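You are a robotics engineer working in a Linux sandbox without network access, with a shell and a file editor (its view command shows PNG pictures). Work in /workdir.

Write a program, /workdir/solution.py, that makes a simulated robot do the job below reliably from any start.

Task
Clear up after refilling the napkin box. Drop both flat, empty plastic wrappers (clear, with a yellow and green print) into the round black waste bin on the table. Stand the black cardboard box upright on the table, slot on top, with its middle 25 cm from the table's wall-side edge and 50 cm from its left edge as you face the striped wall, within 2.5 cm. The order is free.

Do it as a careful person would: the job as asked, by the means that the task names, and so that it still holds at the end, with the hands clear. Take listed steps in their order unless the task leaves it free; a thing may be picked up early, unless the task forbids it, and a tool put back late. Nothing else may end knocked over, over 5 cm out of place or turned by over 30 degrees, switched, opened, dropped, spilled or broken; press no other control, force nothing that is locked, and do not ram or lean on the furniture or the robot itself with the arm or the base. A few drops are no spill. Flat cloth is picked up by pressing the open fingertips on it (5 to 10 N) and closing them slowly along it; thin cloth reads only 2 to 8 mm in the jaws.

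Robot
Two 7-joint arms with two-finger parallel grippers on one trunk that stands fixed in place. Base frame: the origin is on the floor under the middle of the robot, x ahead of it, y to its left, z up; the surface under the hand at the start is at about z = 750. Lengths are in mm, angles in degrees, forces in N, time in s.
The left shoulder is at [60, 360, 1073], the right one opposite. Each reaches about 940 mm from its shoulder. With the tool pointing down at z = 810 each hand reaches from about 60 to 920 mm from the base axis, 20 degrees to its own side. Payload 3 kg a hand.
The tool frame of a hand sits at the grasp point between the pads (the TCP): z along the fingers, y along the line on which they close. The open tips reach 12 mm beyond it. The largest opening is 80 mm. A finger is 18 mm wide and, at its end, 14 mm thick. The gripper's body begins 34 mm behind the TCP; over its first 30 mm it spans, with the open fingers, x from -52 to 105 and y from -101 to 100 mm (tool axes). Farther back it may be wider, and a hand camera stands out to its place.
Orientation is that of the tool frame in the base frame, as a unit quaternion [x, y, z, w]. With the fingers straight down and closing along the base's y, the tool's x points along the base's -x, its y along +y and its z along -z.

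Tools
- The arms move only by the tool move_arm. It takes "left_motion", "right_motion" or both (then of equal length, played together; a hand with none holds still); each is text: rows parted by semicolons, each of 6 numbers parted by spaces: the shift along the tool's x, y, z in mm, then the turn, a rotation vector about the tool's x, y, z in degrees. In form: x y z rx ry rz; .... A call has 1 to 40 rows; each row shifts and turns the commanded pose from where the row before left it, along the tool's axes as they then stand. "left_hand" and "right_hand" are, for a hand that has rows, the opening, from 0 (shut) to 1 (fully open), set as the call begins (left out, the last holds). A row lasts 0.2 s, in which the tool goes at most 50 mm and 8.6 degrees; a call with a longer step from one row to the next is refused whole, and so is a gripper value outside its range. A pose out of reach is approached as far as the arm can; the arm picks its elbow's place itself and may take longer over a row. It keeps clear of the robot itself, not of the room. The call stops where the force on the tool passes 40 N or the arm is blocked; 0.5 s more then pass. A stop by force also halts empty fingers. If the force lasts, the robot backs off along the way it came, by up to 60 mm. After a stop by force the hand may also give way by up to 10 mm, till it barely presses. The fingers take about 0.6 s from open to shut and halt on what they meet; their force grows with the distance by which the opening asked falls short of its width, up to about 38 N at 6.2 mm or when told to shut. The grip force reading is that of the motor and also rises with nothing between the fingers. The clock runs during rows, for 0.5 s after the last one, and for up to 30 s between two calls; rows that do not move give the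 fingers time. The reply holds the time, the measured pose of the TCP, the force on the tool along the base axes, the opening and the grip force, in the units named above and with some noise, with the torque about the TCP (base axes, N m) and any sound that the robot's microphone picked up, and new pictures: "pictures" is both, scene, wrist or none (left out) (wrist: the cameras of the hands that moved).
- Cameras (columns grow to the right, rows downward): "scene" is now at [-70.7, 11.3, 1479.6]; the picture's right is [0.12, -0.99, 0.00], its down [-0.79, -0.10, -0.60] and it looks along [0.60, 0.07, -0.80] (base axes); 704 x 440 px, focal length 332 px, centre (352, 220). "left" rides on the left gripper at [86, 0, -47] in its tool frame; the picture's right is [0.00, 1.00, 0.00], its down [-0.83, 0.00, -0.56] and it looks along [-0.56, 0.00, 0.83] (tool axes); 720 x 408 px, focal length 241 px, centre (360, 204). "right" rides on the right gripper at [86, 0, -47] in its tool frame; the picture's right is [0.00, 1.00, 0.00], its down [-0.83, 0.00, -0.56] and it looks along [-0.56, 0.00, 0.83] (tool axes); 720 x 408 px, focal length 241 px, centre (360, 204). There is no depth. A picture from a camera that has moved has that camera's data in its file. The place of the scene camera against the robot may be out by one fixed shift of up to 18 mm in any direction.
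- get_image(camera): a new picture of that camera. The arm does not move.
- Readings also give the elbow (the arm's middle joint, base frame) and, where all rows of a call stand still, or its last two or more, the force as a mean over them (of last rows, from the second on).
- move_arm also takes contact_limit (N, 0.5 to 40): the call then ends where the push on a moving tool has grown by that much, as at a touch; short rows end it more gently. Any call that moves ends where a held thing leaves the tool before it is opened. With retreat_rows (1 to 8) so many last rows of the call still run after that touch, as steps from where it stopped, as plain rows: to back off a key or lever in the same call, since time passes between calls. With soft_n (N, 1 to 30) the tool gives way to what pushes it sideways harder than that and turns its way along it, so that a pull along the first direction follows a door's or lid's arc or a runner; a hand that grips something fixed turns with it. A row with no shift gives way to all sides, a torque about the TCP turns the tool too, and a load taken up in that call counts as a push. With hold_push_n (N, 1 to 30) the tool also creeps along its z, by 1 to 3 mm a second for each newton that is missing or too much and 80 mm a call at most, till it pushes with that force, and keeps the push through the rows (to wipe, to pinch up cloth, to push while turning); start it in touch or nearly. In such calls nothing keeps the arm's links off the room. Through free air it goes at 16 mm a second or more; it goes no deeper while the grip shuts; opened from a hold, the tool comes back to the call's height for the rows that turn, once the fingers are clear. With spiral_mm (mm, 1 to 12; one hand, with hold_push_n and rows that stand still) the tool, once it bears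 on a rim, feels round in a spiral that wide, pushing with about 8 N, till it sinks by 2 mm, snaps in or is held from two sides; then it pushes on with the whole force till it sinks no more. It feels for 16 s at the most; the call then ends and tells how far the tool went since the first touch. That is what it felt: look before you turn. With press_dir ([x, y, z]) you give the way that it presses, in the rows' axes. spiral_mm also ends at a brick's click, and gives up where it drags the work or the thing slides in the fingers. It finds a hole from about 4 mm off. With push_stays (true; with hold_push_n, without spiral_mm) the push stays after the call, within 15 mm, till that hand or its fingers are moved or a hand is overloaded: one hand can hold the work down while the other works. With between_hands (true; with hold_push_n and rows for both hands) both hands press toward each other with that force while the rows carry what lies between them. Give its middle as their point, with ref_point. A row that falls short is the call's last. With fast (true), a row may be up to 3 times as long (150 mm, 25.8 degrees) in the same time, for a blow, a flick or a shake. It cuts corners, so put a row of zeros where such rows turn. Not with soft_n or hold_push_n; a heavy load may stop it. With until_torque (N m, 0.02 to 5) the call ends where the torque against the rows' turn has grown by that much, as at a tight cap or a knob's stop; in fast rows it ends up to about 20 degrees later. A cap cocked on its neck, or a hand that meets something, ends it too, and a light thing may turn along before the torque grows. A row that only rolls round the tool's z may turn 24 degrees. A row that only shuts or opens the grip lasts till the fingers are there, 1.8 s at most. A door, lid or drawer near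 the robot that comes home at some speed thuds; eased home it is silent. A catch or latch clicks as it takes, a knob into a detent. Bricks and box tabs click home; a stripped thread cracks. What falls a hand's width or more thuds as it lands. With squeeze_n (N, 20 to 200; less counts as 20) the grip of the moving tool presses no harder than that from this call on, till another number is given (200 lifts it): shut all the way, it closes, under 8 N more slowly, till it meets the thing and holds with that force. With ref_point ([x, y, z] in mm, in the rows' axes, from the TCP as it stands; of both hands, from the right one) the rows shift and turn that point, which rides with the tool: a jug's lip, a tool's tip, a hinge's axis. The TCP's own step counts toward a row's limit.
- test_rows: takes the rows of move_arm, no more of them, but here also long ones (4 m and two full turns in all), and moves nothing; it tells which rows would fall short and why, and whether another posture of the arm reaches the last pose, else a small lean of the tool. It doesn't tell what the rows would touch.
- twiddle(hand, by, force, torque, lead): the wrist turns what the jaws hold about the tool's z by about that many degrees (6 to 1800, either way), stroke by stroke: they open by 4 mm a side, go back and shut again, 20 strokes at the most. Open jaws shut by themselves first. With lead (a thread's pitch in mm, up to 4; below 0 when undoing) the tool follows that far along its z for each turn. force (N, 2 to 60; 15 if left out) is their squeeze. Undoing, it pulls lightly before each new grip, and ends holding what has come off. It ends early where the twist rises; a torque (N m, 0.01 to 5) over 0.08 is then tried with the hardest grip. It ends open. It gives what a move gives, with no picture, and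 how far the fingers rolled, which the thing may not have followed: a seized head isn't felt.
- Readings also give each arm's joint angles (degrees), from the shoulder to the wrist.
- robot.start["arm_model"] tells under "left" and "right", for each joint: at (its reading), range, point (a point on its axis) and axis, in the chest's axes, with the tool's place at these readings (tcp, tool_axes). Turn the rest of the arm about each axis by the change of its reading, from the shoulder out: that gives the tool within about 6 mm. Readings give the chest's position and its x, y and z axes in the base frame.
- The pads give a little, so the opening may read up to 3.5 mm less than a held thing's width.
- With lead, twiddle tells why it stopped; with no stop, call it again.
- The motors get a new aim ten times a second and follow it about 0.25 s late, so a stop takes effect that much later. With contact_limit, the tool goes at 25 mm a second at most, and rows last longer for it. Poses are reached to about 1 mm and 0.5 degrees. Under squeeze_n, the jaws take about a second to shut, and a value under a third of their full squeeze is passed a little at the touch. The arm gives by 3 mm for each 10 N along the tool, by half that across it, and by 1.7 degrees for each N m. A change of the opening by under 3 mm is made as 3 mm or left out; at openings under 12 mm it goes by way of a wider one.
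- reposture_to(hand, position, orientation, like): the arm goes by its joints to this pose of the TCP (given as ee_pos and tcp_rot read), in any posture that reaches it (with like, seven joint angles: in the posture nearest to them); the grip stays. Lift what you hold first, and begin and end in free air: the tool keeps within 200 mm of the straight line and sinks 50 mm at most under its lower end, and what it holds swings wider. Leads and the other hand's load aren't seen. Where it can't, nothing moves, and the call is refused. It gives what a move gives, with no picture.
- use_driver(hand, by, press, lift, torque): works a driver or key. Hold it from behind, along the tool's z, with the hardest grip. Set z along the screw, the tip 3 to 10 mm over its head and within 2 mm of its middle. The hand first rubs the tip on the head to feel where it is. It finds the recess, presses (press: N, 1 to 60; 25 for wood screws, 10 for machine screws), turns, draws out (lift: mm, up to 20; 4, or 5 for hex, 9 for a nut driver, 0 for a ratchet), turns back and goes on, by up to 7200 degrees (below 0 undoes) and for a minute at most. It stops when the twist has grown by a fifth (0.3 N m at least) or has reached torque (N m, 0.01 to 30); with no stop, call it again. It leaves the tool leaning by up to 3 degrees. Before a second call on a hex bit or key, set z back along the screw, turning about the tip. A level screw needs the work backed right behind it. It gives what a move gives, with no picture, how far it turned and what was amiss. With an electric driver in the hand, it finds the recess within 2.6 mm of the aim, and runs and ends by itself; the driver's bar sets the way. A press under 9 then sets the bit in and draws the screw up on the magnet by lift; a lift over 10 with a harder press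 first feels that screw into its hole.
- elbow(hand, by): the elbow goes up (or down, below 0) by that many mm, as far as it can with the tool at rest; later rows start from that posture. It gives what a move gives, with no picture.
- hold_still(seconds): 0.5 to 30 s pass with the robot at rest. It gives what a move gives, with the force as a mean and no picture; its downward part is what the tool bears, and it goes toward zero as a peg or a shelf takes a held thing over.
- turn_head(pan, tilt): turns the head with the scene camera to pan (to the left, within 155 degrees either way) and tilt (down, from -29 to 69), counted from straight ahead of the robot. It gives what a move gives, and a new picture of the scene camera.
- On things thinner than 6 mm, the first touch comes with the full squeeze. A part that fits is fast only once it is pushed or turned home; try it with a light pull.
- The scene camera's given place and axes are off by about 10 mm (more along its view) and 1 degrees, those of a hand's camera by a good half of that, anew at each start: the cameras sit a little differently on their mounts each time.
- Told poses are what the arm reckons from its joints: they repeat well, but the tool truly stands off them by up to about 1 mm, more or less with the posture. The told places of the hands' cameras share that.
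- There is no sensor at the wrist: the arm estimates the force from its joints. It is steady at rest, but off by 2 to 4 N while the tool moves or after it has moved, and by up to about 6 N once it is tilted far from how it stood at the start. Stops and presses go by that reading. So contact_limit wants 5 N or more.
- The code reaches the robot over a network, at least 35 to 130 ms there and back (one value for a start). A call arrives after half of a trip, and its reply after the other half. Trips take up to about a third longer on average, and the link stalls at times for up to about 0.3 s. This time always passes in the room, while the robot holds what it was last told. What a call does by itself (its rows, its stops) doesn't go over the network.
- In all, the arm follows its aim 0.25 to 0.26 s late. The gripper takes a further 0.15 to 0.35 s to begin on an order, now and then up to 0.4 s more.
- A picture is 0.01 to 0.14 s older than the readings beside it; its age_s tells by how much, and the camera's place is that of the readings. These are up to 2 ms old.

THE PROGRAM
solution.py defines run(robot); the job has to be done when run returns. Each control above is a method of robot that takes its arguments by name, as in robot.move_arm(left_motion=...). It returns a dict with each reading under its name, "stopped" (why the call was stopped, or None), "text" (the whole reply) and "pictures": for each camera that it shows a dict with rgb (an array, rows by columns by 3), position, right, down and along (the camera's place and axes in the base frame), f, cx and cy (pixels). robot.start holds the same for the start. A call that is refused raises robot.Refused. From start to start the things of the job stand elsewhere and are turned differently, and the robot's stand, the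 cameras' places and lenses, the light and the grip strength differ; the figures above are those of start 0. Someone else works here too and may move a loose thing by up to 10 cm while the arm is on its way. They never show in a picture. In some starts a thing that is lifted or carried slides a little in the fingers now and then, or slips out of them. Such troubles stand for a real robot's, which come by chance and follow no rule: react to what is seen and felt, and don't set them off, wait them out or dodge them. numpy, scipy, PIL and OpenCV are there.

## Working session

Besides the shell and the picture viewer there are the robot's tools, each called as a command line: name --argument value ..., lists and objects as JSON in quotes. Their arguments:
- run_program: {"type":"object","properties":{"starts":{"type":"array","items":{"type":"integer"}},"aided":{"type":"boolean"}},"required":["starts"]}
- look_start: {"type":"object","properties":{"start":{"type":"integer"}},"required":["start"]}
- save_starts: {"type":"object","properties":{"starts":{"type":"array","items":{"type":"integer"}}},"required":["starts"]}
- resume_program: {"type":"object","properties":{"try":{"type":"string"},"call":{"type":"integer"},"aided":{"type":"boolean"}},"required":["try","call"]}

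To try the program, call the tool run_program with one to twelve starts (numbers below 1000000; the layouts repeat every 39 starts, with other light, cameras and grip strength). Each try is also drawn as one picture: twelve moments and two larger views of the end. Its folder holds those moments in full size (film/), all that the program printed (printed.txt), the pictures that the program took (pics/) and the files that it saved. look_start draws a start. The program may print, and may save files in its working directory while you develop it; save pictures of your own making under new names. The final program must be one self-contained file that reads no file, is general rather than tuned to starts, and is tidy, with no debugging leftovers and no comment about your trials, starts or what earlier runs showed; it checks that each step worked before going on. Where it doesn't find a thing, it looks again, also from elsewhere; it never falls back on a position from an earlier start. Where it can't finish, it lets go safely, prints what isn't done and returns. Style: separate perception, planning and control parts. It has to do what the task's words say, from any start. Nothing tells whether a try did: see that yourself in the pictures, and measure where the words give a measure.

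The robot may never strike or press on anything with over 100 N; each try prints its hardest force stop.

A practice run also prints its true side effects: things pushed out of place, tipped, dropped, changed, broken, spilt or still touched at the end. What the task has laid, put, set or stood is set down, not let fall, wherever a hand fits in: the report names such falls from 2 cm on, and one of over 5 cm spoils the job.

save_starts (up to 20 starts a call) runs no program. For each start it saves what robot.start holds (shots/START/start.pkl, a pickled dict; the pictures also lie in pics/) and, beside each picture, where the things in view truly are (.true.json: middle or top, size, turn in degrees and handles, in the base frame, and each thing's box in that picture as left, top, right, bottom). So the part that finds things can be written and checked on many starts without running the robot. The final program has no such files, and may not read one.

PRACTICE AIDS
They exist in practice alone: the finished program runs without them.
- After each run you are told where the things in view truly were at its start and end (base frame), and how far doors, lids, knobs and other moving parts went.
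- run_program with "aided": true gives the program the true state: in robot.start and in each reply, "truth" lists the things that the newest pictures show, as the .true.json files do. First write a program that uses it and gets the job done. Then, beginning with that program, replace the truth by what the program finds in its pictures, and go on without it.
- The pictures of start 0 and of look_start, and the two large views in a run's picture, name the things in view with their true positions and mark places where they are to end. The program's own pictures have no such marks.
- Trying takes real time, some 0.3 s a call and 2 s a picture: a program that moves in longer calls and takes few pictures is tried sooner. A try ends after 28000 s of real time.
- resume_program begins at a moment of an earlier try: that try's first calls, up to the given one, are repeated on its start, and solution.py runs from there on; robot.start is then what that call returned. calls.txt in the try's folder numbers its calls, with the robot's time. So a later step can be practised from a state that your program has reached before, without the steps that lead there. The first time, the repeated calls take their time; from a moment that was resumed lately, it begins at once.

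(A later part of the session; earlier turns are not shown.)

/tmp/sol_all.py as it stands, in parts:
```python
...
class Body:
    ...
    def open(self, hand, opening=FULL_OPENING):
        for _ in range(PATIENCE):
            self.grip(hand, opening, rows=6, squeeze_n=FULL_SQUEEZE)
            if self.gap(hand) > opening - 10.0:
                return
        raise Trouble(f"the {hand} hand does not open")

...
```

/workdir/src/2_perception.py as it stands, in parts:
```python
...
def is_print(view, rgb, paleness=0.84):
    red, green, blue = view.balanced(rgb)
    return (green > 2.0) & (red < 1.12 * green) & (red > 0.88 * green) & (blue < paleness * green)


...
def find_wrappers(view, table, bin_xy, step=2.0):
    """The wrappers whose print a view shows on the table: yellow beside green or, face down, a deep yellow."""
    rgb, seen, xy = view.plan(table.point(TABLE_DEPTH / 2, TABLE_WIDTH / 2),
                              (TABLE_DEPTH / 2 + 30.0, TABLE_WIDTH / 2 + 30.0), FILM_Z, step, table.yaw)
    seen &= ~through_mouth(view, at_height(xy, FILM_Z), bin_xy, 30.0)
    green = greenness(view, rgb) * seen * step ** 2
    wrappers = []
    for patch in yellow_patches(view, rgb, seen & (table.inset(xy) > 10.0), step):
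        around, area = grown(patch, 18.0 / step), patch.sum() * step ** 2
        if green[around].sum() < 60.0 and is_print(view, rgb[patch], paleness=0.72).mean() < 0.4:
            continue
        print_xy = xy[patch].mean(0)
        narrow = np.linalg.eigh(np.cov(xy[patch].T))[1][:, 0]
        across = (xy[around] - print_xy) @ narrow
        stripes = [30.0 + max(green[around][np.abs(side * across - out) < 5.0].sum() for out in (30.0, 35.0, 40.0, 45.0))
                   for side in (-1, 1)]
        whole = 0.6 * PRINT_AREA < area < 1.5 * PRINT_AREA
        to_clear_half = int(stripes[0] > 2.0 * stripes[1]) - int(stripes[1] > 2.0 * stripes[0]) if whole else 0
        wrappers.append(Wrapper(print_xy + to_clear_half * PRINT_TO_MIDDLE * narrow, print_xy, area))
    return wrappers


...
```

```bash
cd /workdir/dev && time python3 t27.py 016 028 032 036 037 038 051 053 054 055 066 067 069 2>&1 | tail -20 && python3 - <<'E'
import pickle,numpy as np
R=pickle.load(open('/tmp/patches.pkl','rb'))
A=np.array([r[2:11] for r in R],float)
acc=(A[:,3]>=60)|(A[:,7]>=0.4)
print(len(A),acc.sum())
for lo,hi in((0,.3),(.3,.6),(.6,2)):
    m=acc&(A[:,2]>=lo)&(A[:,2]<hi)
    print(lo,hi,m.sum())
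    for c,n in((4,'.84'),(5,'.8'),(6,'.76'),(7,'.72'),(8,'g')):
        print('  ',n,np.percentile(A[m,c],[0,1,5,25,50,95]).round(2))
idx=[i for i in np.argsort(A[:,6]) if acc[i]][:25]
for i in idx: print(R[i][:2],A[i].round(2).tolist())
E
```

```text
055_start59 AttributeError("'NoneType' object has no attribute 'groups'")
055_start78 AttributeError("'NoneType' object has no attribute 'groups'")
028_start1005 AttributeError("'NoneType' object has no attribute 'groups'")
028_start1006 AttributeError("'NoneType' object has no attribute 'groups'")
028_start1007 AttributeError("'NoneType' object has no attribute 'groups'")
028_start1008 AttributeError("'NoneType' object has no attribute 'groups'")
028_start1009 AttributeError("'NoneType' object has no attribute 'groups'")
028_start1010 AttributeError("'NoneType' object has no attribute 'groups'")
028_start1011 AttributeError("'NoneType' object has no attribute 'groups'")
032_start1012 AttributeError("'NoneType' object has no attribute 'groups'")
032_start1013 AttributeError("'NoneType' object has no attribute 'groups'")
032_start1014 AttributeError("'NoneType' object has no attribute 'groups'")
032_start1015 AttributeError("'NoneType' object has no attribute 'groups'")
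032_start1016 AttributeError("'NoneType' object has no attribute 'groups'")
032_start1017 AttributeError("'NoneType' object has no attribute 'groups'")
032_start1018 AttributeError("'NoneType' object has no attribute 'groups'")
032_start1019 AttributeError("'NoneType' object has no attribute 'groups'")
036_start1020 AttributeError("'NoneType' object has no attribute 'groups'")
036_start1021 AttributeError("'NoneType' object has no attribute 'groups'")
1586
1586 1369
0 0.3 46
   .84 [0.52 0.54 0.68 0.75 0.9  0.95]
   .8 [0.   0.01 0.07 0.62 0.81 0.89]
   .76 [0.   0.   0.02 0.51 0.68 0.83]
   .72 [0.   0.   0.   0.37 0.46 0.67]
   g [2.45 2.48 2.91 3.76 4.16 5.  ]
0.3 0.6 51
   .84 [0.58 0.59 0.65 0.81 0.88 0.95]
   .8 [0.32 0.33 0.48 0.75 0.85 0.94]
   .76 [0.21 0.21 0.29 0.61 0.8  0.91]
   .72 [0.1  0.11 0.14 0.31 0.66 0.82]
   g [2.92 3.   3.14 3.65 3.94 4.53]
0.6 2 1272
   .84 [0.5  0.58 0.71 0.8  0.84 0.92]
   .8 [0.21 0.36 0.51 0.71 0.81 0.91]
   .76 [0.12 0.2  0.31 0.6  0.76 0.89]
   .72 [0.07 0.1  0.15 0.44 0.66 0.84]
   g [2.76 3.01 3.22 3.59 3.85 4.46]
('start117', 81) [887.0, -259.0, 0.2, 527.84, 0.57, 0.02, 0.0, 0.0, 2.45]
('start117', 56) [877.0, -260.0, 0.14, 286.1, 0.69, 0.0, 0.0, 0.0, 2.51]
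('start1061', 176) [417.0, -592.0, 0.15, 336.64, 0.95, 0.01, 0.0, 0.0, 2.91]
('start138', 86) [641.0, 451.0, 0.16, 110.54, 0.52, 0.22, 0.09, 0.0, 2.94]
('start103', 8) [415.0, 431.0, 0.84, 1995.1, 0.66, 0.34, 0.12, 0.08, 3.64]
('start138', 88) [636.0, 488.0, 1.0, 3501.68, 0.71, 0.26, 0.13, 0.1, 3.77]
('start115', 56) [430.0, 309.0, 0.61, 123.33, 0.54, 0.21, 0.15, 0.1, 3.17]
('start1068', 124) [639.0, 491.0, 1.02, 3688.04, 0.72, 0.31, 0.15, 0.1, 3.47]
('start1068', 8) [365.0, 429.0, 0.85, 1478.04, 0.59, 0.34, 0.16, 0.07, 3.21]
('start138', 10) [366.0, 428.0, 0.86, 1292.47, 0.6, 0.35, 0.16, 0.07, 3.04]
('start139', 105) [638.0, 486.0, 0.9, 845.52, 0.6, 0.28, 0.17, 0.12, 3.04]
('start132', 10) [373.0, 428.0, 0.81, 1614.54, 0.65, 0.36, 0.18, 0.08, 3.19]
('start122', 25) [369.0, 384.0, 0.93, 1124.29, 0.71, 0.42, 0.18, 0.1, 3.72]
('start123', 8) [363.0, 431.0, 0.87, 1744.94, 0.68, 0.4, 0.18, 0.08, 3.32]
('start132', 56) [370.0, 427.0, 0.81, 2588.82, 0.73, 0.47, 0.19, 0.12, 4.05]
('start132', 32) [371.0, 424.0, 0.87, 2176.71, 0.74, 0.5, 0.2, 0.13, 3.83]
('start131', 5) [367.0, 434.0, 0.98, 1619.86, 0.71, 0.46, 0.2, 0.11, 3.73]
('start1057', 32) [368.0, 335.0, 0.99, 764.72, 0.67, 0.36, 0.2, 0.09, 4.81]
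('start139', 32) [372.0, 446.0, 0.86, 1217.79, 0.62, 0.37, 0.2, 0.11, 3.09]
('start1057', 32) [368.0, 335.0, 0.97, 826.9, 0.67, 0.36, 0.21, 0.1, 4.81]
('start138', 12) [375.0, 435.0, 1.4, 968.27, 0.7, 0.36, 0.21, 0.11, 3.34]
('start124', 25) [368.0, 386.0, 0.88, 1616.07, 0.73, 0.45, 0.21, 0.12, 4.08]
('start1068', 4) [373.0, 437.0, 0.76, 2099.42, 0.67, 0.36, 0.21, 0.13, 3.87]
('start138', 40) [358.0, 428.0, 0.4, 1545.09, 0.59, 0.35, 0.21, 0.12, 3.12]
('start115', 56) [330.0, 325.0, 0.46, 297.3, 0.6, 0.32, 0.22, 0.14, 3.98]
real	2m17.533s
user	3m20.765s
sys	0m12.423s
```

```bash
cd /workdir && python3 - <<'E'
p='src/2_perception.py'
s=open(p).read()
old='''        if green[around].sum() < 60.0 and is_print(view, rgb[patch], paleness=0.72).mean() < 0.4:
            continue
'''
new='''        yellow, deep_yellow = (is_print(view, rgb[patch], paleness).mean() for paleness in (0.8, 0.72))
        if deep_yellow < 0.4 and (yellow < 0.1 or green[around].sum() < 60.0):
            continue
'''
assert old in s
open(p,'w').write(s.replace(old,new))
E
dev/build.sh final; cd dev; python3 t26.py | tail -8; cd ..; rm -rf /tmp/src_v5; cp -r src /tmp/src_v5
python3 - <<'E'
import ast,re
s=open('/workdir/solution.py').read()
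t=ast.parse(s)
names=set()
for n in ast.walk(t):
    if isinstance(n,(ast.FunctionDef,ast.ClassDef)): names.add(n.name)
    if isinstance(n,ast.Name) and isinstance(n.ctx,ast.Store): names.add(n.id)
    if isinstance(n,ast.Attribute) and isinstance(n.ctx,ast.Store): names.add(n.attr)
    if isinstance(n,(ast.Import,ast.ImportFrom)): names|={a.asname or a.name for a in n.names}
print([n for n in names if len(re.findall(r'\b'+n+r'\b',s))<2])
print(re.findall(r'.*print\(.*',s))
E
```

```text
54 [ 440.   40. 1354.] [(639, 446, 1.19)]
56 [ 539.  398. 1314.] [(634, 442, 1.1)]
64 [512. 427. 967.] [(640, 441, 1.09)]
79 [ 442.   38. 1354.] [(635, 445, 1.26)]
81 [ 542.  398. 1315.] [(636, 445, 1.08)]
84 [537. 475. 967.] [(637, 442, 1.03)]
110 [ 439.   38. 1354.] []
112 [ 540.  400. 1313.] []
['run']
['def is_print(view, rgb, paleness=0.84):', '    yellow = is_print(view, rgb, palenesses[0]) & within', '        yellow, deep_yellow = (is_print(view, rgb[patch], paleness).mean() for paleness in (0.8, 0.72))', '    return opened(is_print(view, rgb) & seen & inside, 1).sum() * step ** 2 > 60.0', '            printed = printed & closed(is_print(view, rgb) & seen, 5.0 / step)', '                print(f"Trouble ({name}): {trouble}")', '                    print("Giving up:", worse)', '        print("Not done: " + "; ".join(undone) if undone else "Done.")']
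```

run_program --starts '[141,142,143,144,145,146,147,148,149,150,151,152]'

```text
start 141: the program ran to its end; ended at 180 s after 98 calls; force stops 0; side effects: none; picture: runs/070_start141/film.png
truly, at the start (base frame, mm): spare 12-napkin pack wrapper middle [361.0, 429.0, 753.0]; waste bin middle [454.0, -166.0, 883.0], turned 7.0 degrees; 36-napkin pack wrapper middle [591.0, 440.0, 759.0]; slotted cardboard box middle [393.0, 127.0, 791.0], turned 0.0 degrees; table top [700.0, 71.0, 750.0], turned -90.0 degrees
truly, at the end (base frame, mm): waste bin middle [454.0, -166.0, 883.0], turned 7.0 degrees; 36-napkin pack wrapper middle [456.0, -175.0, 812.0]; slotted cardboard box middle [720.0, 201.0, 791.0], turned 0.0 degrees; table top [700.0, 71.0, 750.0], turned -90.0 degrees
truly, parts that move: box end flap turns from 0 (shut) to 90 (open) degrees: 0 at the start, 0 to 0 on the way, -0 at the end; tuck tab turns from 0 (shut) to 80 (open) degrees: 3.1 at the start, 3.1 to 3.1 on the way, 3.1 at the end
Done.

start 142: the program ran to its end; ended at 168 s after 98 calls; force stops 0; side effects: none; picture: runs/070_start142/film.png
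truly, at the start (base frame, mm): spare 12-napkin pack wrapper middle [411.0, 479.0, 753.0]; waste bin middle [531.0, -49.0, 883.0], turned -15.0 degrees; 36-napkin pack wrapper middle [641.0, 490.0, 759.0]; slotted cardboard box middle [590.0, 228.0, 791.0], turned 0.0 degrees; table top [750.0, 120.0, 750.0], turned -90.0 degrees
truly, at the end (base frame, mm): waste bin middle [531.0, -49.0, 883.0], turned -15.0 degrees; slotted cardboard box middle [769.0, 248.0, 791.0], turned 0.0 degrees; table top [750.0, 120.0, 750.0], turned -90.0 degrees; tuck tab middle [687.0, 248.0, 829.0], turned to 3.1 degrees (shut 0.0, open 80.0)
truly, parts that move: box end flap turns from 0 (shut) to 90 (open) degrees: 0 at the start, 0 to 0 on the way, -0 at the end; tuck tab turns from 0 (shut) to 80 (open) degrees: 3.1 at the start, 3.1 to 3.1 on the way, 3.1 at the end
Done.

start 143: the program ran to its end; ended at 172 s after 98 calls; force stops 0; side effects: none; picture: runs/070_start143/film.png
truly, at the start (base frame, mm): spare 12-napkin pack wrapper middle [361.0, 379.0, 753.0]; waste bin middle [487.0, -239.0, 883.0], turned -178.0 degrees; 36-napkin pack wrapper middle [591.0, 390.0, 759.0]; slotted cardboard box middle [547.0, 119.0, 791.0], turned 0.0 degrees; table top [700.0, 20.0, 750.0], turned -90.0 degrees; tuck tab middle [465.0, 119.0, 829.0], turned to 3.1 degrees (shut 0.0, open 80.0)
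truly, at the end (base frame, mm): waste bin middle [487.0, -239.0, 883.0], turned -178.0 degrees; 36-napkin pack wrapper middle [493.0, -223.0, 810.0]; slotted cardboard box middle [718.0, 149.0, 791.0], turned 0.0 degrees; table top [700.0, 20.0, 750.0], turned -90.0 degrees
truly, parts that move: tuck tab turns from 0 (shut) to 80 (open) degrees: 3.1 at the start, 3.1 to 3.1 on the way, 3.1 at the end; box end flap turns from 0 (shut) to 90 (open) degrees: 0 at the start, 0 to 0 on the way, -0 at the end; front dust flap turns from 0 (shut) to 120 (open) degrees: 1.5 at the start, 1.5 to 1.5 on the way, 1.5 at the end
Done.

start 144: the program ran to its end; ended at 170 s after 98 calls; force stops 0; side effects: none; picture: runs/070_start144/film.png
truly, at the start (base frame, mm): spare 12-napkin pack wrapper middle [361.0, 479.0, 753.0]; waste bin middle [447.0, -214.0, 883.0], turned 92.0 degrees; 36-napkin pack wrapper middle [591.0, 490.0, 759.0]; slotted cardboard box middle [380.0, 70.0, 791.0], turned 0.0 degrees; table top [700.0, 121.0, 750.0], turned -90.0 degrees
truly, at the end (base frame, mm): waste bin middle [447.0, -214.0, 883.0], turned 92.0 degrees; slotted cardboard box middle [719.0, 248.0, 791.0], turned 0.0 degrees; table top [700.0, 121.0, 750.0], turned -90.0 degrees
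truly, parts that move: box end flap turns from 0 (shut) to 90 (open) degrees: 0 at the start, 0 to 0 on the way, -0 at the end
Done.

start 145: the program ran to its end; ended at 173 s after 98 calls; force stops 0; side effects: none; picture: runs/070_start145/film.png
truly, at the start (base frame, mm): spare 12-napkin pack wrapper middle [361.0, 429.0, 753.0]; waste bin middle [371.0, -220.0, 883.0], turned -90.0 degrees; 36-napkin pack wrapper middle [591.0, 440.0, 759.0]; slotted cardboard box middle [414.0, 62.0, 791.0], turned 0.0 degrees; table top [700.0, 70.0, 750.0], turned -90.0 degrees; artificial rose bunch middle [719.0, 5.0, 879.0], turned -90.0 degrees
truly, at the end (base frame, mm): waste bin middle [371.0, -220.0, 883.0], turned -90.0 degrees; 36-napkin pack wrapper middle [363.0, -232.0, 824.0]; slotted cardboard box middle [716.0, 198.0, 791.0], turned 0.0 degrees; table top [700.0, 70.0, 750.0], turned -90.0 degrees; tuck tab middle [634.0, 198.0, 829.0], turned to 3.1 degrees (shut 0.0, open 80.0)
truly, parts that move: box end flap turns from 0 (shut) to 90 (open) degrees: 0 at the start, 0 to 0 on the way, -0 at the end; front dust flap turns from 0 (shut) to 120 (open) degrees: 1.5 at the start, 1.5 to 1.5 on the way, 1.5 at the end; tuck tab turns from 0 (shut) to 80 (open) degrees: 3.1 at the start, 3.1 to 3.1 on the way, 3.1 at the end
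Done.

start 146: the program ran to its end; ended at 173 s after 98 calls; force stops 0; side effects: none; picture: runs/070_start146/film.png
truly, at the start (base frame, mm): spare 12-napkin pack wrapper middle [361.0, 429.0, 753.0]; waste bin middle [512.0, -236.0, 883.0], turned 171.0 degrees; 36-napkin pack wrapper middle [591.0, 440.0, 759.0]; slotted cardboard box middle [409.0, 222.0, 791.0], turned 0.0 degrees; table top [700.0, 71.0, 750.0], turned -90.0 degrees; artificial rose bunch middle [707.0, 6.0, 879.0], turned -90.0 degrees
truly, at the end (base frame, mm): waste bin middle [512.0, -236.0, 883.0], turned 171.0 degrees; 36-napkin pack wrapper middle [500.0, -229.0, 831.0]; slotted cardboard box middle [721.0, 199.0, 791.0], turned 0.0 degrees; table top [700.0, 71.0, 750.0], turned -90.0 degrees
truly, parts that move: box end flap turns from 0 (shut) to 90 (open) degrees: 0 at the start, 0 to 0 on the way, -0 at the end; front dust flap turns from 0 (shut) to 120 (open) degrees: 1.5 at the start, 1.5 to 1.5 on the way, 1.5 at the end; tuck tab turns from 0 (shut) to 80 (open) degrees: 3.1 at the start, 3.1 to 3.1 on the way, 3.1 at the end
Done.

start 147: the program ran to its end; ended at 177 s after 98 calls; force stops 0; side effects: none; picture: runs/070_start147/film.png
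truly, at the start (base frame, mm): spare 12-napkin pack wrapper middle [361.0, 429.0, 753.0]; waste bin middle [496.0, -223.0, 883.0], turned 77.0 degrees; 36-napkin pack wrapper middle [591.0, 440.0, 759.0]; slotted cardboard box middle [427.0, 41.0, 791.0], turned 0.0 degrees; table top [700.0, 70.0, 750.0], turned -90.0 degrees
truly, at the end (base frame, mm): waste bin middle [496.0, -223.0, 883.0], turned 77.0 degrees; 36-napkin pack wrapper middle [501.0, -227.0, 807.0]; slotted cardboard box middle [720.0, 199.0, 791.0], turned 0.0 degrees; table top [700.0, 70.0, 750.0], turned -90.0 degrees
truly, parts that move: box end flap turns from 0 (shut) to 90 (open) degrees: 0 at the start, 0 to 0 on the way, -0 at the end; tuck tab turns from 0 (shut) to 80 (open) degrees: 3.1 at the start, 3.1 to 3.1 on the way, 3.1 at the end
Done.

start 148: the program ran to its end; ended at 183 s after 99 calls; force stops 1, the hardest at 40 N; side effects: none; picture: runs/070_start148/film.png
truly, at the start (base frame, mm): spare 12-napkin pack wrapper middle [361.0, 429.0, 753.0]; waste bin middle [488.0, -205.0, 883.0], turned -96.0 degrees; 36-napkin pack wrapper middle [591.0, 440.0, 759.0]; slotted cardboard box middle [415.0, 127.0, 791.0], turned 0.0 degrees; table top [700.0, 70.0, 750.0], turned -90.0 degrees
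truly, at the end (base frame, mm): waste bin middle [488.0, -205.0, 883.0], turned -96.0 degrees; 36-napkin pack wrapper middle [486.0, -195.0, 812.0]; slotted cardboard box middle [718.0, 200.0, 791.0], turned 0.0 degrees; table top [700.0, 70.0, 750.0], turned -90.0 degrees
truly, parts that move: box end flap turns from 0 (shut) to 90 (open) degrees: 0 at the start, 0 to 0 on the way, -0 at the end; tuck tab turns from 0 (shut) to 80 (open) degrees: 3.1 at the start, 3.1 to 3.1 on the way, 3.1 at the end
Done.

start 149: the program ran to its end; ended at 173 s after 98 calls; force stops 0; side effects: none; picture: runs/070_start149/film.png
truly, at the start (base frame, mm): spare 12-napkin pack wrapper middle [361.0, 479.0, 753.0]; waste bin middle [469.0, -194.0, 883.0], turned -2.0 degrees; 36-napkin pack wrapper middle [591.0, 490.0, 759.0]; slotted cardboard box middle [376.0, 77.0, 791.0], turned 0.0 degrees; table top [700.0, 121.0, 750.0], turned -90.0 degrees
truly, at the end (base frame, mm): waste bin middle [469.0, -194.0, 883.0], turned -2.0 degrees; slotted cardboard box middle [717.0, 248.0, 791.0], turned -1.0 degrees; table top [700.0, 121.0, 750.0], turned -90.0 degrees
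truly, parts that move: box end flap turns from 0 (shut) to 90 (open) degrees: 0 at the start, 0 to 0 on the way, -0 at the end
Done.

start 150: the program ran to its end; ended at 173 s after 98 calls; force stops 0; side effects: none; picture: runs/070_start150/film.png
truly, at the start (base frame, mm): spare 12-napkin pack wrapper middle [361.0, 379.0, 753.0]; waste bin middle [501.0, -295.0, 883.0], turned 95.0 degrees; 36-napkin pack wrapper middle [591.0, 390.0, 759.0]; slotted cardboard box middle [438.0, -4.0, 791.0], turned 0.0 degrees; table top [700.0, 20.0, 750.0], turned -90.0 degrees
truly, at the end (base frame, mm): waste bin middle [501.0, -295.0, 883.0], turned 95.0 degrees; slotted cardboard box middle [718.0, 149.0, 791.0], turned 0.0 degrees; table top [700.0, 20.0, 750.0], turned -90.0 degrees
truly, parts that move: box end flap turns from 0 (shut) to 90 (open) degrees: 0 at the start, 0 to 0 on the way, -0 at the end; tuck tab turns from 0 (shut) to 80 (open) degrees: 3.1 at the start, 3.1 to 3.1 on the way, 3.1 at the end
Done.

start 151: the program ran to its end; ended at 181 s after 100 calls; force stops 0; side effects: none; picture: runs/070_start151/film.png
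truly, at the start (base frame, mm): spare 12-napkin pack wrapper middle [411.0, 429.0, 753.0]; waste bin middle [607.0, -190.0, 883.0], turned 174.0 degrees; 36-napkin pack wrapper middle [641.0, 440.0, 759.0]; slotted cardboard box middle [385.0, 223.0, 791.0], turned 0.0 degrees; table top [750.0, 71.0, 750.0], turned -90.0 degrees
truly, at the end (base frame, mm): waste bin middle [607.0, -190.0, 883.0], turned 174.0 degrees; slotted cardboard box middle [771.0, 200.0, 791.0], turned 0.0 degrees; table top [750.0, 71.0, 750.0], turned -90.0 degrees
truly, parts that move: box end flap turns from 0 (shut) to 90 (open) degrees: 0 at the start, 0 to 0 on the way, -0 at the end; front dust flap turns from 0 (shut) to 120 (open) degrees: 1.5 at the start, 1.5 to 1.5 on the way, 1.5 at the end; tuck tab turns from 0 (shut) to 80 (open) degrees: 3.1 at the start, 3.1 to 3.1 on the way, 3.1 at the end
Done.

start 152: the program ran to its end; ended at 170 s after 98 calls; force stops 0; side effects: none; picture: runs/070_start152/film.png
truly, at the start (base frame, mm): spare 12-napkin pack wrapper middle [361.0, 429.0, 753.0]; waste bin middle [452.0, -93.0, 883.0], turned 138.0 degrees; 36-napkin pack wrapper middle [591.0, 440.0, 759.0]; slotted cardboard box middle [493.0, 229.0, 791.0], turned 0.0 degrees; table top [700.0, 71.0, 750.0], turned -90.0 degrees; tuck tab middle [411.0, 229.0, 829.0], turned to 3.1 degrees (shut 0.0, open 80.0)
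truly, at the end (base frame, mm): waste bin middle [452.0, -93.0, 883.0], turned 138.0 degrees; 36-napkin pack wrapper middle [460.0, -84.0, 817.0]; slotted cardboard box middle [723.0, 199.0, 791.0], turned 0.0 degrees; table top [700.0, 71.0, 750.0], turned -90.0 degrees; tuck tab middle [641.0, 200.0, 829.0], turned to 3.1 degrees (shut 0.0, open 80.0)
truly, parts that move: tuck tab turns from 0 (shut) to 80 (open) degrees: 3.1 at the start, 3.1 to 3.1 on the way, 3.1 at the end; box end flap turns from 0 (shut) to 90 (open) degrees: 0 at the start, 0 to 0 on the way, -0 at the end; front dust flap turns from 0 (shut) to 120 (open) degrees: 1.5 at the start, 1.5 to 1.5 on the way, 1.5 at the end
Done.
```

```bash
cd /workdir && ls runs/070_start148/pics | tr '\n' ' '; echo; python3 - <<'E'
from PIL import Image, ImageDraw
import glob,os
W,H=480,272
sheet=Image.new('RGB',(W*4,H*6))
for i,s in enumerate(range(141,153)):
    fs=sorted(glob.glob(f'runs/070_start{s}/pics/*.png'),key=lambda f:int(os.path.basename(f).split('_')[0]))
    l=[f for f in fs if 'left' in f][-1]; r=[f for f in fs if 'right' in f][-1]
    for j,f in enumerate((l,r)):
        im=Image.open(f).convert('RGB').resize((W,H)); ImageDraw.Draw(im).text((4,4),str(s),fill=(255,0,255))
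        sheet.paste(im,((i%2*2+j)*W,i//2*H))
sheet.save('view/end070.png')
E
cut -c1-170 runs/070_start148/calls.txt | sed -n '28,48p;62,84p'
```

```text
000_left.json 000_left.png 000_right.json 000_right.png 000_scene.json 000_scene.png 001_scene.json 001_scene.png 005_left.json 005_left.png 007_left.json 007_left.png 010_left.json 010_left.png 012_left.json 012_left.png 013_right.json 013_right.png 017_left.json 017_left.png 018_right.json 018_right.png 020_left.json 020_left.png 021_right.json 021_right.png 025_left.json 025_left.png 034_left.json 034_left.png 037_left.json 037_left.png 038_right.json 038_right.png 040_left.json 040_left.png 061_right.json 061_right.png 065_right.json 065_right.png 067_right.json 067_right.png 073_left.json 073_left.png 076_left.json 076_left.png 077_right.json 077_right.png 079_right.json 079_right.png 082_right.json 082_right.png 086_left.json 086_left.png 103_right.json 103_right.png 106_right.json 106_right.png 109_right.json 109_right.png 115_left.json 115_left.png 117_left.json 117_left.png 118_right.json 118_right.png 120_right.json 120_right.png 123_right.json 123_right.png 
28 58.3 s move_arm
29 58.4 s get_image
30 58.6 s get_image
31 62.6 s move_arm
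32 62.7 s get_image
33 64.0 s move_arm
34 65.8 s move_arm
35 69.0 s move_arm
36 70.2 s move_arm
37 72.0 s move_arm
38 72.8 s move_arm
39 76.6 s move_arm
40 82.4 s move_arm
41 84.2 s move_arm
42 86.3 s move_arm
43 88.1 s move_arm
44 89.9 s move_arm
45 91.9 s move_arm
46 93.2 s move_arm
47 93.3 s get_image
48 96.2 s move_arm
62 118.5 s get_image
63 120.1 s move_arm
64 120.2 s get_image
65 123.9 s move_arm
66 127.7 s move_arm
67 127.8 s get_image
68 129.2 s move_arm
69 131.0 s move_arm
70 134.4 s move_arm
71 135.6 s move_arm
72 138.0 s move_arm
73 139.2 s move_arm
74 141.5 s move_arm
75 143.5 s move_arm
76 145.3 s move_arm
77 147.3 s move_arm
78 149.4 s move_arm
79 151.2 s move_arm
80 152.4 s move_arm
81 152.5 s get_image
82 155.6 s move_arm
83 158.5 s move_arm
84 158.6 s get_image
```

View /workdir/view/end070.png

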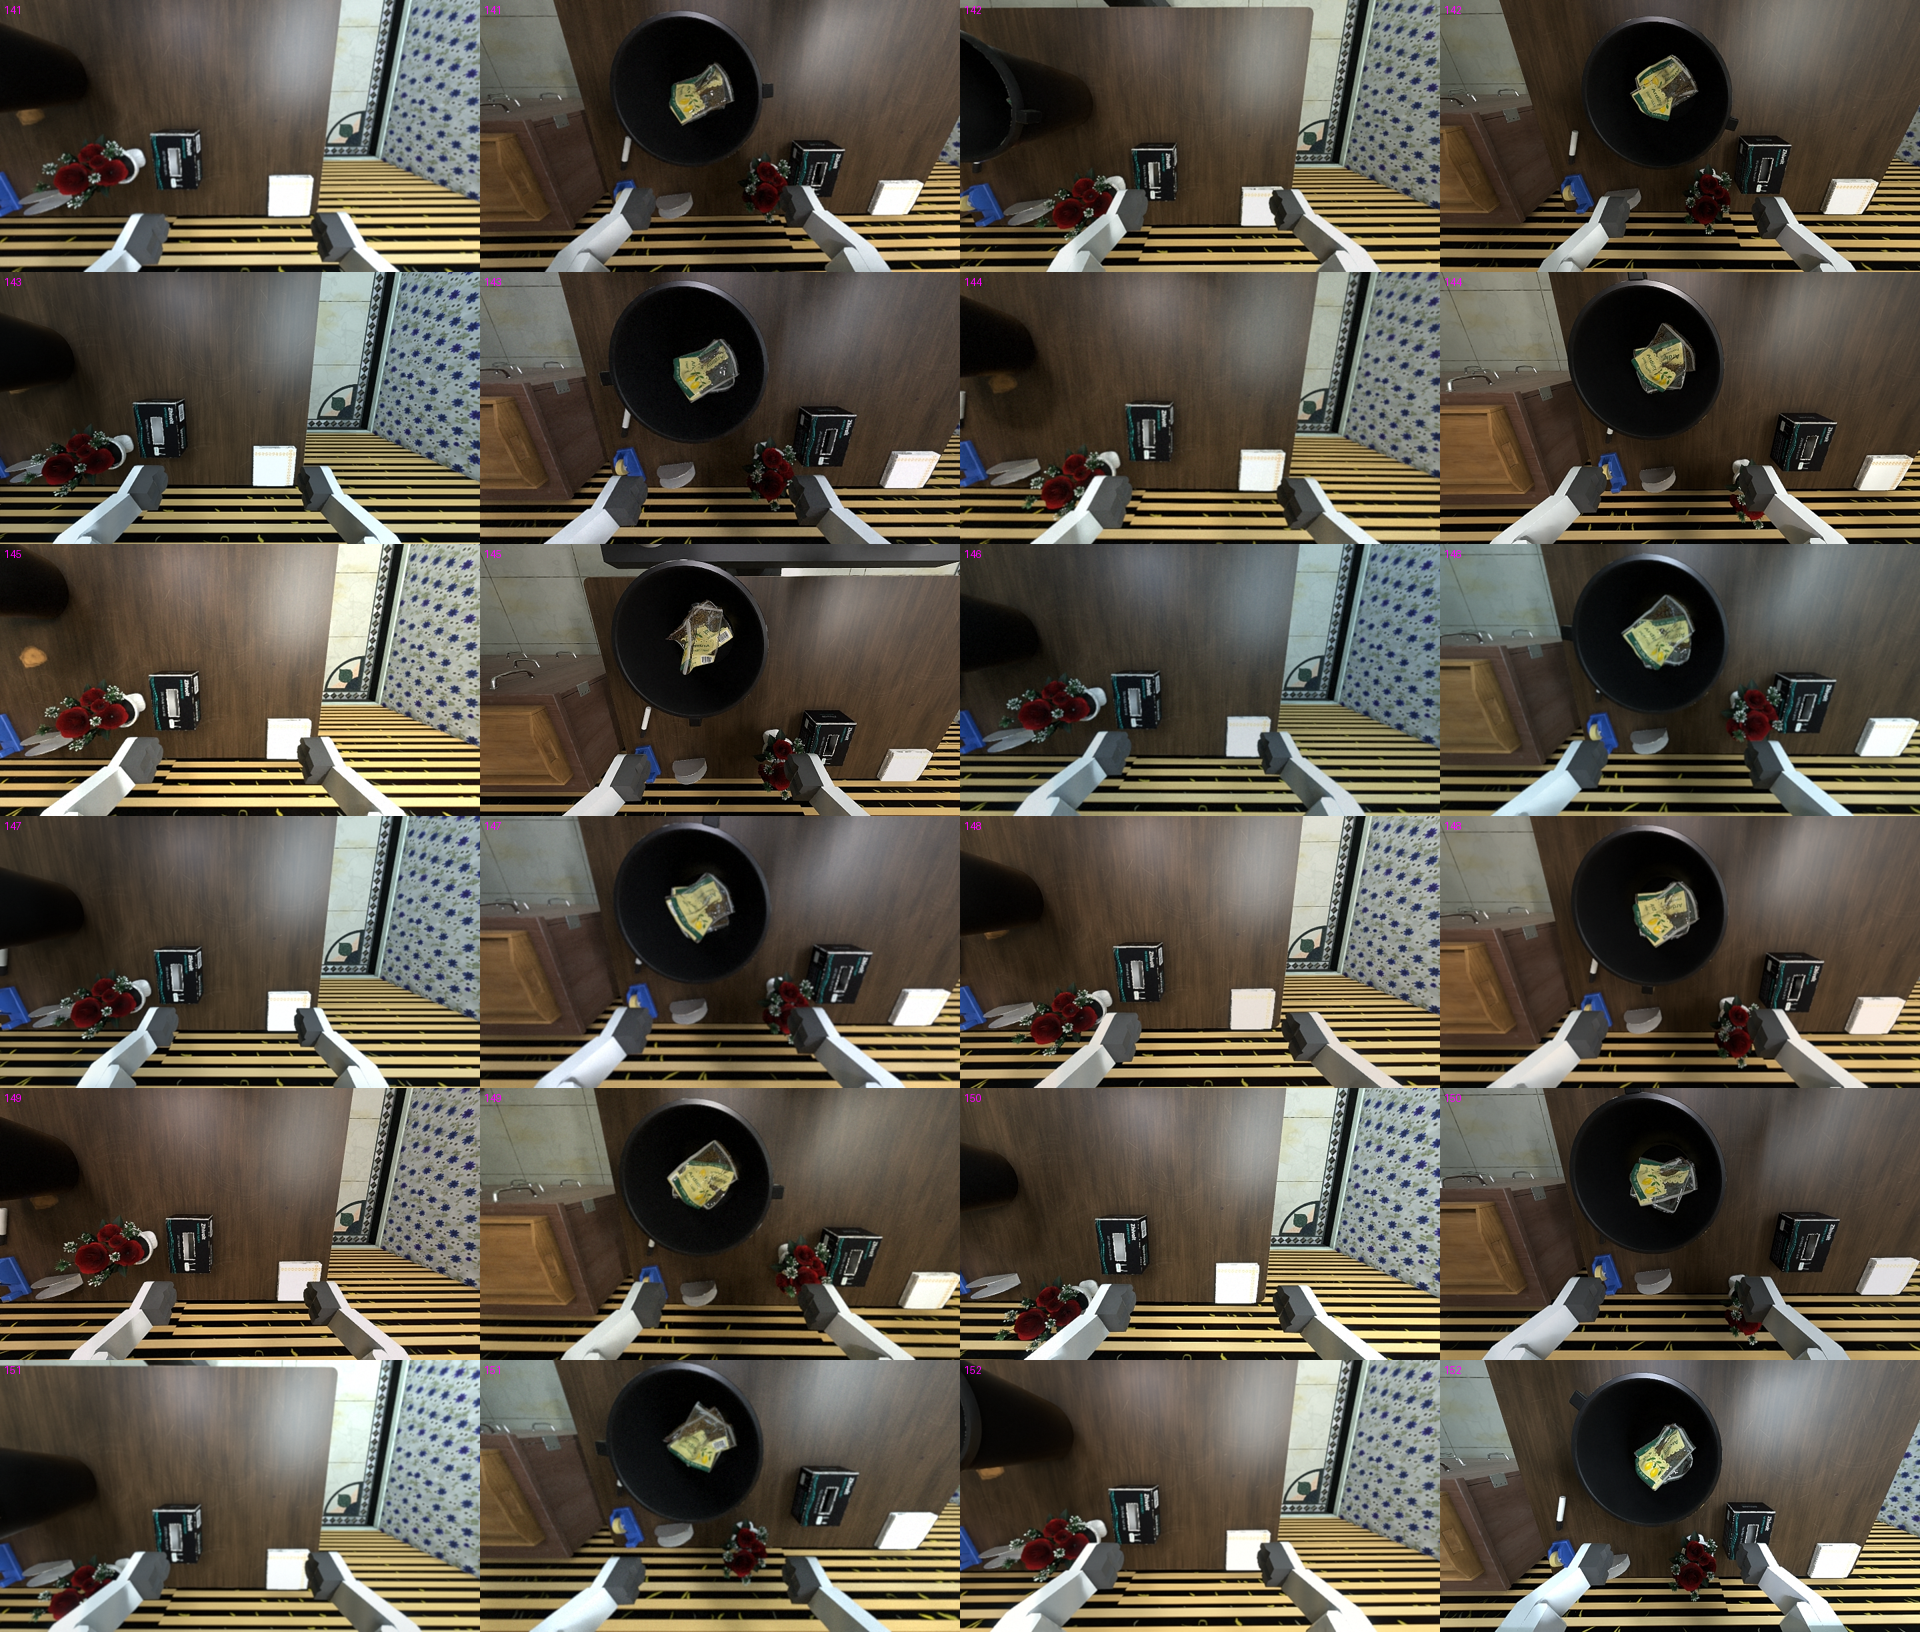

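View /workdir/runs/070_start148/film.png

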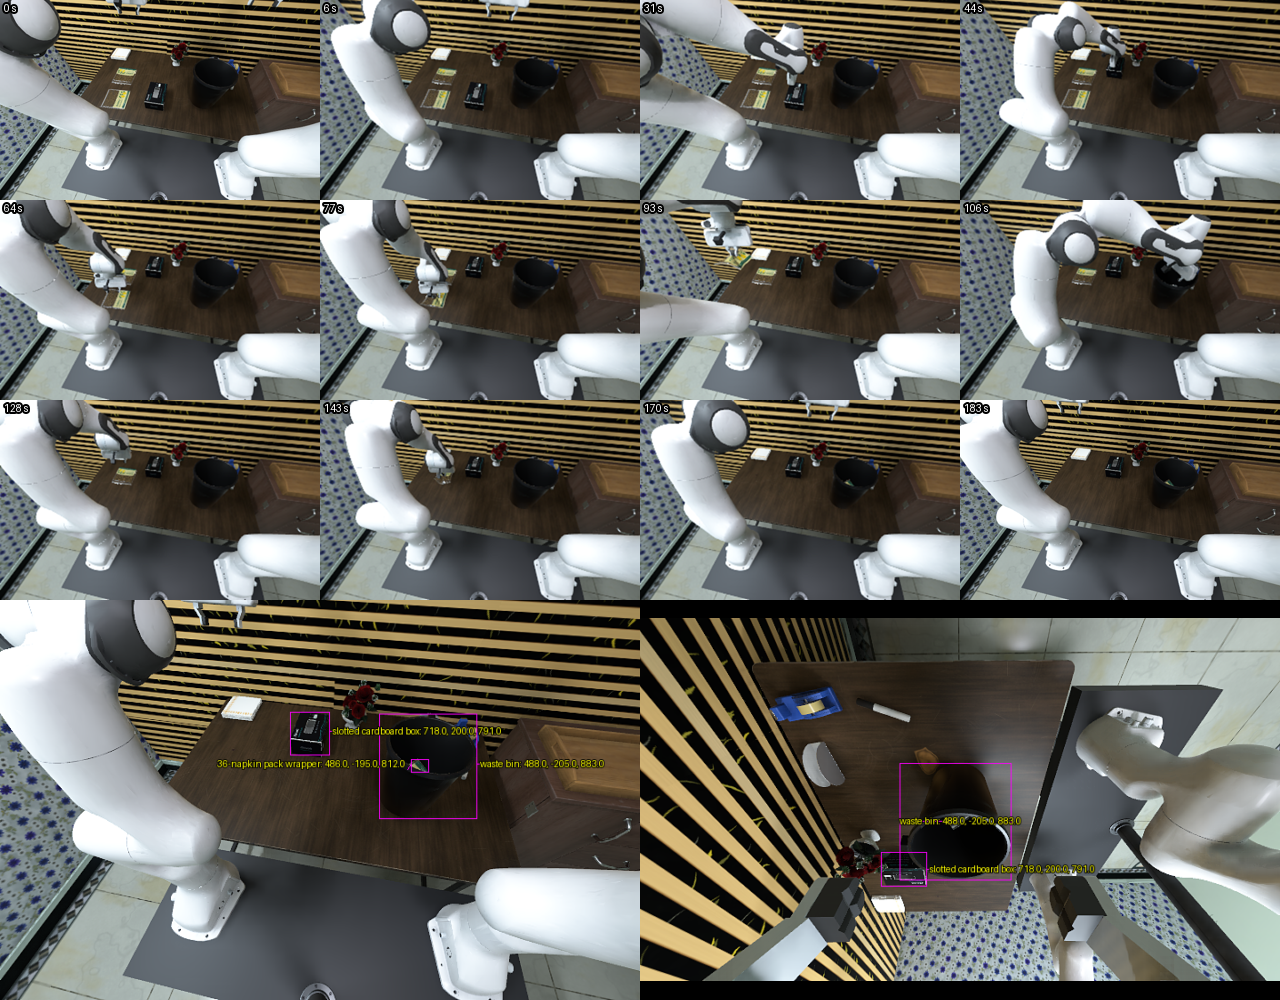

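run_program --starts '[153,154,155,156,157,158,159,160,161,162,163,164]'

```text
start 153: the program ran to its end; ended at 171 s after 98 calls; force stops 0; side effects: none; picture: runs/071_start153/film.png
truly, at the start (base frame, mm): spare 12-napkin pack wrapper middle [361.0, 429.0, 753.0]; waste bin middle [563.0, -226.0, 883.0], turned -126.0 degrees; 36-napkin pack wrapper middle [591.0, 440.0, 759.0]; slotted cardboard box middle [476.0, 102.0, 791.0], turned 0.0 degrees; table top [700.0, 70.0, 750.0], turned -90.0 degrees
truly, at the end (base frame, mm): waste bin middle [563.0, -226.0, 883.0], turned -126.0 degrees; slotted cardboard box middle [720.0, 201.0, 791.0], turned 0.0 degrees; table top [700.0, 70.0, 750.0], turned -90.0 degrees; tuck tab middle [638.0, 201.0, 829.0], turned to 3.1 degrees (shut 0.0, open 80.0)
truly, parts that move: box end flap turns from 0 (shut) to 90 (open) degrees: 0 at the start, 0 to 0 on the way, -0 at the end; tuck tab turns from 0 (shut) to 80 (open) degrees: 3.1 at the start, 3.1 to 3.1 on the way, 3.1 at the end
Done.

start 154: the program ran to its end; ended at 175 s after 98 calls; force stops 0; side effects: none; picture: runs/071_start154/film.png
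truly, at the start (base frame, mm): spare 12-napkin pack wrapper middle [361.0, 379.0, 753.0]; waste bin middle [499.0, -183.0, 883.0], turned -30.0 degrees; 36-napkin pack wrapper middle [591.0, 390.0, 759.0]; slotted cardboard box middle [348.0, 139.0, 791.0], turned 0.0 degrees; table top [700.0, 21.0, 750.0], turned -90.0 degrees
truly, at the end (base frame, mm): waste bin middle [499.0, -183.0, 883.0], turned -30.0 degrees; 36-napkin pack wrapper middle [491.0, -188.0, 826.0]; slotted cardboard box middle [720.0, 150.0, 791.0], turned 0.0 degrees; table top [700.0, 21.0, 750.0], turned -90.0 degrees
truly, parts that move: box end flap turns from 0 (shut) to 90 (open) degrees: 0 at the start, 0 to 0 on the way, -0 at the end; tuck tab turns from 0 (shut) to 80 (open) degrees: 3.1 at the start, 3.1 to 3.1 on the way, 3.1 at the end
Done.

start 155: the program ran to its end; ended at 385 s after 190 calls; force stops 2, the hardest at 40 N; side effects: none; picture: runs/071_start155/film.png
truly, at the start (base frame, mm): spare 12-napkin pack wrapper middle [411.0, 479.0, 753.0]; waste bin middle [542.0, -133.0, 883.0], turned -101.0 degrees; 36-napkin pack wrapper middle [641.0, 490.0, 759.0]; slotted cardboard box middle [398.0, 160.0, 791.0], turned 0.0 degrees; table top [750.0, 120.0, 750.0], turned -90.0 degrees
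truly, at the end (base frame, mm): waste bin middle [542.0, -133.0, 883.0], turned -101.0 degrees; 36-napkin pack wrapper middle [533.0, -153.0, 806.0]; slotted cardboard box middle [771.0, 247.0, 791.0], turned 0.0 degrees; table top [750.0, 120.0, 750.0], turned -90.0 degrees
truly, parts that move: box end flap turns from 0 (shut) to 90 (open) degrees: 0 at the start, 0 to 0 on the way, -0 at the end
Trouble (wrapper near [400. 500.]): the fingers did not get hold of a wrapper
Trouble (wrapper near [400. 500.]): the fingers did not get hold of a wrapper
Trouble (wrapper near [400. 500.]): the fingers did not get hold of a wrapper
Done.

start 156: the program ran to its end; ended at 175 s after 98 calls; force stops 0; side effects: none; picture: runs/071_start156/film.png
truly, at the start (base frame, mm): spare 12-napkin pack wrapper middle [361.0, 429.0, 753.0]; waste bin middle [491.0, -196.0, 883.0], turned 4.0 degrees; 36-napkin pack wrapper middle [591.0, 440.0, 759.0]; slotted cardboard box middle [325.0, 66.0, 791.0], turned 0.0 degrees; table top [700.0, 71.0, 750.0], turned -90.0 degrees
truly, at the end (base frame, mm): waste bin middle [491.0, -196.0, 883.0], turned 4.0 degrees; 36-napkin pack wrapper middle [488.0, -198.0, 845.0]; slotted cardboard box middle [716.0, 200.0, 791.0], turned 0.0 degrees; table top [700.0, 71.0, 750.0], turned -90.0 degrees
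truly, parts that move: box end flap turns from 0 (shut) to 90 (open) degrees: 0 at the start, 0 to 0 on the way, -0 at the end
Done.

start 157: the program ran to its end; ended at 178 s after 98 calls; force stops 0; side effects: none; picture: runs/071_start157/film.png
truly, at the start (base frame, mm): spare 12-napkin pack wrapper middle [411.0, 429.0, 753.0]; waste bin middle [496.0, -213.0, 883.0], turned 91.0 degrees; 36-napkin pack wrapper middle [641.0, 440.0, 759.0]; slotted cardboard box middle [540.0, 58.0, 791.0], turned 0.0 degrees; table top [750.0, 70.0, 750.0], turned -90.0 degrees
truly, at the end (base frame, mm): waste bin middle [496.0, -213.0, 883.0], turned 91.0 degrees; slotted cardboard box middle [767.0, 198.0, 791.0], turned -2.0 degrees; table top [750.0, 70.0, 750.0], turned -90.0 degrees
truly, parts that move: tuck tab turns from 0 (shut) to 80 (open) degrees: 3.1 at the start, 3.1 to 3.1 on the way, 3.1 at the end; box end flap turns from 0 (shut) to 90 (open) degrees: 0 at the start, 0 to 0 on the way, -0 at the end; front dust flap turns from 0 (shut) to 120 (open) degrees: 1.5 at the start, 1.5 to 1.5 on the way, 1.5 at the end
Done.

start 158: the program ran to its end; ended at 174 s after 98 calls; force stops 0; side effects: none; picture: runs/071_start158/film.png
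truly, at the start (base frame, mm): spare 12-napkin pack wrapper middle [361.0, 379.0, 753.0]; waste bin middle [446.0, -225.0, 883.0], turned 123.0 degrees; 36-napkin pack wrapper middle [591.0, 390.0, 759.0]; slotted cardboard box middle [382.0, 59.0, 791.0], turned 0.0 degrees; table top [700.0, 20.0, 750.0], turned -90.0 degrees
truly, at the end (base frame, mm): waste bin middle [446.0, -225.0, 883.0], turned 123.0 degrees; slotted cardboard box middle [720.0, 150.0, 791.0], turned 0.0 degrees; table top [700.0, 20.0, 750.0], turned -90.0 degrees
truly, parts that move: box end flap turns from 0 (shut) to 90 (open) degrees: 0 at the start, 0 to 0 on the way, -0 at the end; front dust flap turns from 0 (shut) to 120 (open) degrees: 1.5 at the start, 1.5 to 1.5 on the way, 1.5 at the end
Done.

start 159: the program ran to its end; ended at 169 s after 98 calls; force stops 0; side effects: none; picture: runs/071_start159/film.png
truly, at the start (base frame, mm): spare 12-napkin pack wrapper middle [361.0, 479.0, 753.0]; waste bin middle [479.0, -211.0, 883.0], turned 86.0 degrees; 36-napkin pack wrapper middle [591.0, 490.0, 759.0]; slotted cardboard box middle [560.0, 219.0, 791.0], turned 0.0 degrees; table top [700.0, 120.0, 750.0], turned -90.0 degrees; artificial rose bunch middle [756.0, 55.0, 879.0], turned -90.0 degrees
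truly, at the end (base frame, mm): waste bin middle [479.0, -211.0, 883.0], turned 86.0 degrees; slotted cardboard box middle [722.0, 248.0, 791.0], turned 0.0 degrees; table top [700.0, 120.0, 750.0], turned -90.0 degrees
truly, parts that move: box end flap turns from 0 (shut) to 90 (open) degrees: 0 at the start, 0 to 0 on the way, -0 at the end
Done.

start 160: the program ran to its end; ended at 396 s after 174 calls; force stops 1, the hardest at 40 N; side effects: none; picture: runs/071_start160/film.png
truly, at the start (base frame, mm): spare 12-napkin pack wrapper middle [361.0, 379.0, 753.0]; waste bin middle [552.0, -215.0, 883.0], turned -38.0 degrees; 36-napkin pack wrapper middle [591.0, 390.0, 759.0]; slotted cardboard box middle [367.0, 127.0, 791.0], turned 0.0 degrees; table top [700.0, 20.0, 750.0], turned -90.0 degrees
truly, at the end (base frame, mm): waste bin middle [552.0, -215.0, 883.0], turned -38.0 degrees; slotted cardboard box middle [720.0, 146.0, 791.0], turned 0.0 degrees; table top [700.0, 20.0, 750.0], turned -90.0 degrees
truly, parts that move: box end flap turns from 0 (shut) to 90 (open) degrees: 0 at the start, 0 to 0 on the way, -0 at the end
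Trouble (wrapper near [400. 400.]): the fingers did not get hold of a wrapper
Trouble (wrapper near [400. 400.]): the fingers did not get hold of a wrapper
Done.

start 161: the program ran to its end; ended at 173 s after 98 calls; force stops 0; side effects: none; picture: runs/071_start161/film.png
truly, at the start (base frame, mm): spare 12-napkin pack wrapper middle [361.0, 429.0, 753.0]; waste bin middle [508.0, -261.0, 883.0], turned -90.0 degrees; 36-napkin pack wrapper middle [591.0, 440.0, 759.0]; slotted cardboard box middle [308.0, -58.0, 791.0], turned 0.0 degrees; table top [700.0, 71.0, 750.0], turned -90.0 degrees
truly, at the end (base frame, mm): waste bin middle [508.0, -261.0, 883.0], turned -90.0 degrees; 36-napkin pack wrapper middle [501.0, -256.0, 811.0]; slotted cardboard box middle [718.0, 201.0, 791.0], turned 0.0 degrees; table top [700.0, 71.0, 750.0], turned -90.0 degrees
truly, parts that move: box end flap turns from 0 (shut) to 90 (open) degrees: 0 at the start, 0 to 0 on the way, -0 at the end; tuck tab turns from 0 (shut) to 80 (open) degrees: 3.1 at the start, 3.1 to 3.1 on the way, 3.1 at the end
Done.

start 162: the program ran to its end; ended at 179 s after 100 calls; force stops 0; side effects: none; picture: runs/071_start162/film.png
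truly, at the start (base frame, mm): spare 12-napkin pack wrapper middle [361.0, 479.0, 753.0]; waste bin middle [454.0, -130.0, 883.0], turned 171.0 degrees; 36-napkin pack wrapper middle [591.0, 490.0, 759.0]; slotted cardboard box middle [427.0, 107.0, 791.0], turned 0.0 degrees; table top [700.0, 120.0, 750.0], turned -90.0 degrees
truly, at the end (base frame, mm): waste bin middle [454.0, -130.0, 883.0], turned 171.0 degrees; slotted cardboard box middle [717.0, 248.0, 791.0], turned 0.0 degrees; table top [700.0, 120.0, 750.0], turned -90.0 degrees
truly, parts that move: box end flap turns from 0 (shut) to 90 (open) degrees: 0 at the start, 0 to 0 on the way, -0 at the end
Done.

start 163: the program ran to its end; ended at 171 s after 98 calls; force stops 0; side effects: none; picture: runs/071_start163/film.png
truly, at the start (base frame, mm): spare 12-napkin pack wrapper middle [361.0, 429.0, 753.0]; waste bin middle [370.0, -220.0, 883.0], turned -90.0 degrees; 36-napkin pack wrapper middle [591.0, 440.0, 759.0]; slotted cardboard box middle [413.0, 146.0, 791.0], turned 0.0 degrees; table top [700.0, 70.0, 750.0], turned -90.0 degrees
truly, at the end (base frame, mm): waste bin middle [370.0, -220.0, 883.0], turned -90.0 degrees; 36-napkin pack wrapper middle [363.0, -224.0, 804.0]; slotted cardboard box middle [721.0, 198.0, 791.0], turned -2.0 degrees; table top [700.0, 70.0, 750.0], turned -90.0 degrees
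truly, parts that move: box end flap turns from 0 (shut) to 90 (open) degrees: 0 at the start, 0 to 0 on the way, -0 at the end; front dust flap turns from 0 (shut) to 120 (open) degrees: 1.5 at the start, 1.5 to 1.5 on the way, 1.5 at the end
Done.

start 164: the program ran to its end; ended at 191 s after 116 calls; force stops 0; side effects: none; picture: runs/071_start164/film.png
truly, at the start (base frame, mm): spare 12-napkin pack wrapper middle [361.0, 379.0, 753.0]; waste bin middle [595.0, -230.0, 883.0], turned 43.0 degrees; 36-napkin pack wrapper middle [591.0, 390.0, 759.0]; slotted cardboard box middle [306.0, 197.0, 791.0], turned 0.0 degrees; table top [700.0, 20.0, 750.0], turned -90.0 degrees
truly, at the end (base frame, mm): waste bin middle [595.0, -230.0, 883.0], turned 43.0 degrees; slotted cardboard box middle [721.0, 148.0, 791.0], turned 0.0 degrees; table top [700.0, 20.0, 750.0], turned -90.0 degrees
truly, parts that move: box end flap turns from 0 (shut) to 90 (open) degrees: 0 at the start, 0 to 0 on the way, -0 at the end; front dust flap turns from 0 (shut) to 120 (open) degrees: 1.5 at the start, 1.5 to 1.5 on the way, 1.5 at the end; tuck tab turns from 0 (shut) to 80 (open) degrees: 3.1 at the start, 3.1 to 3.1 on the way, 3.1 at the end
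Done.
```

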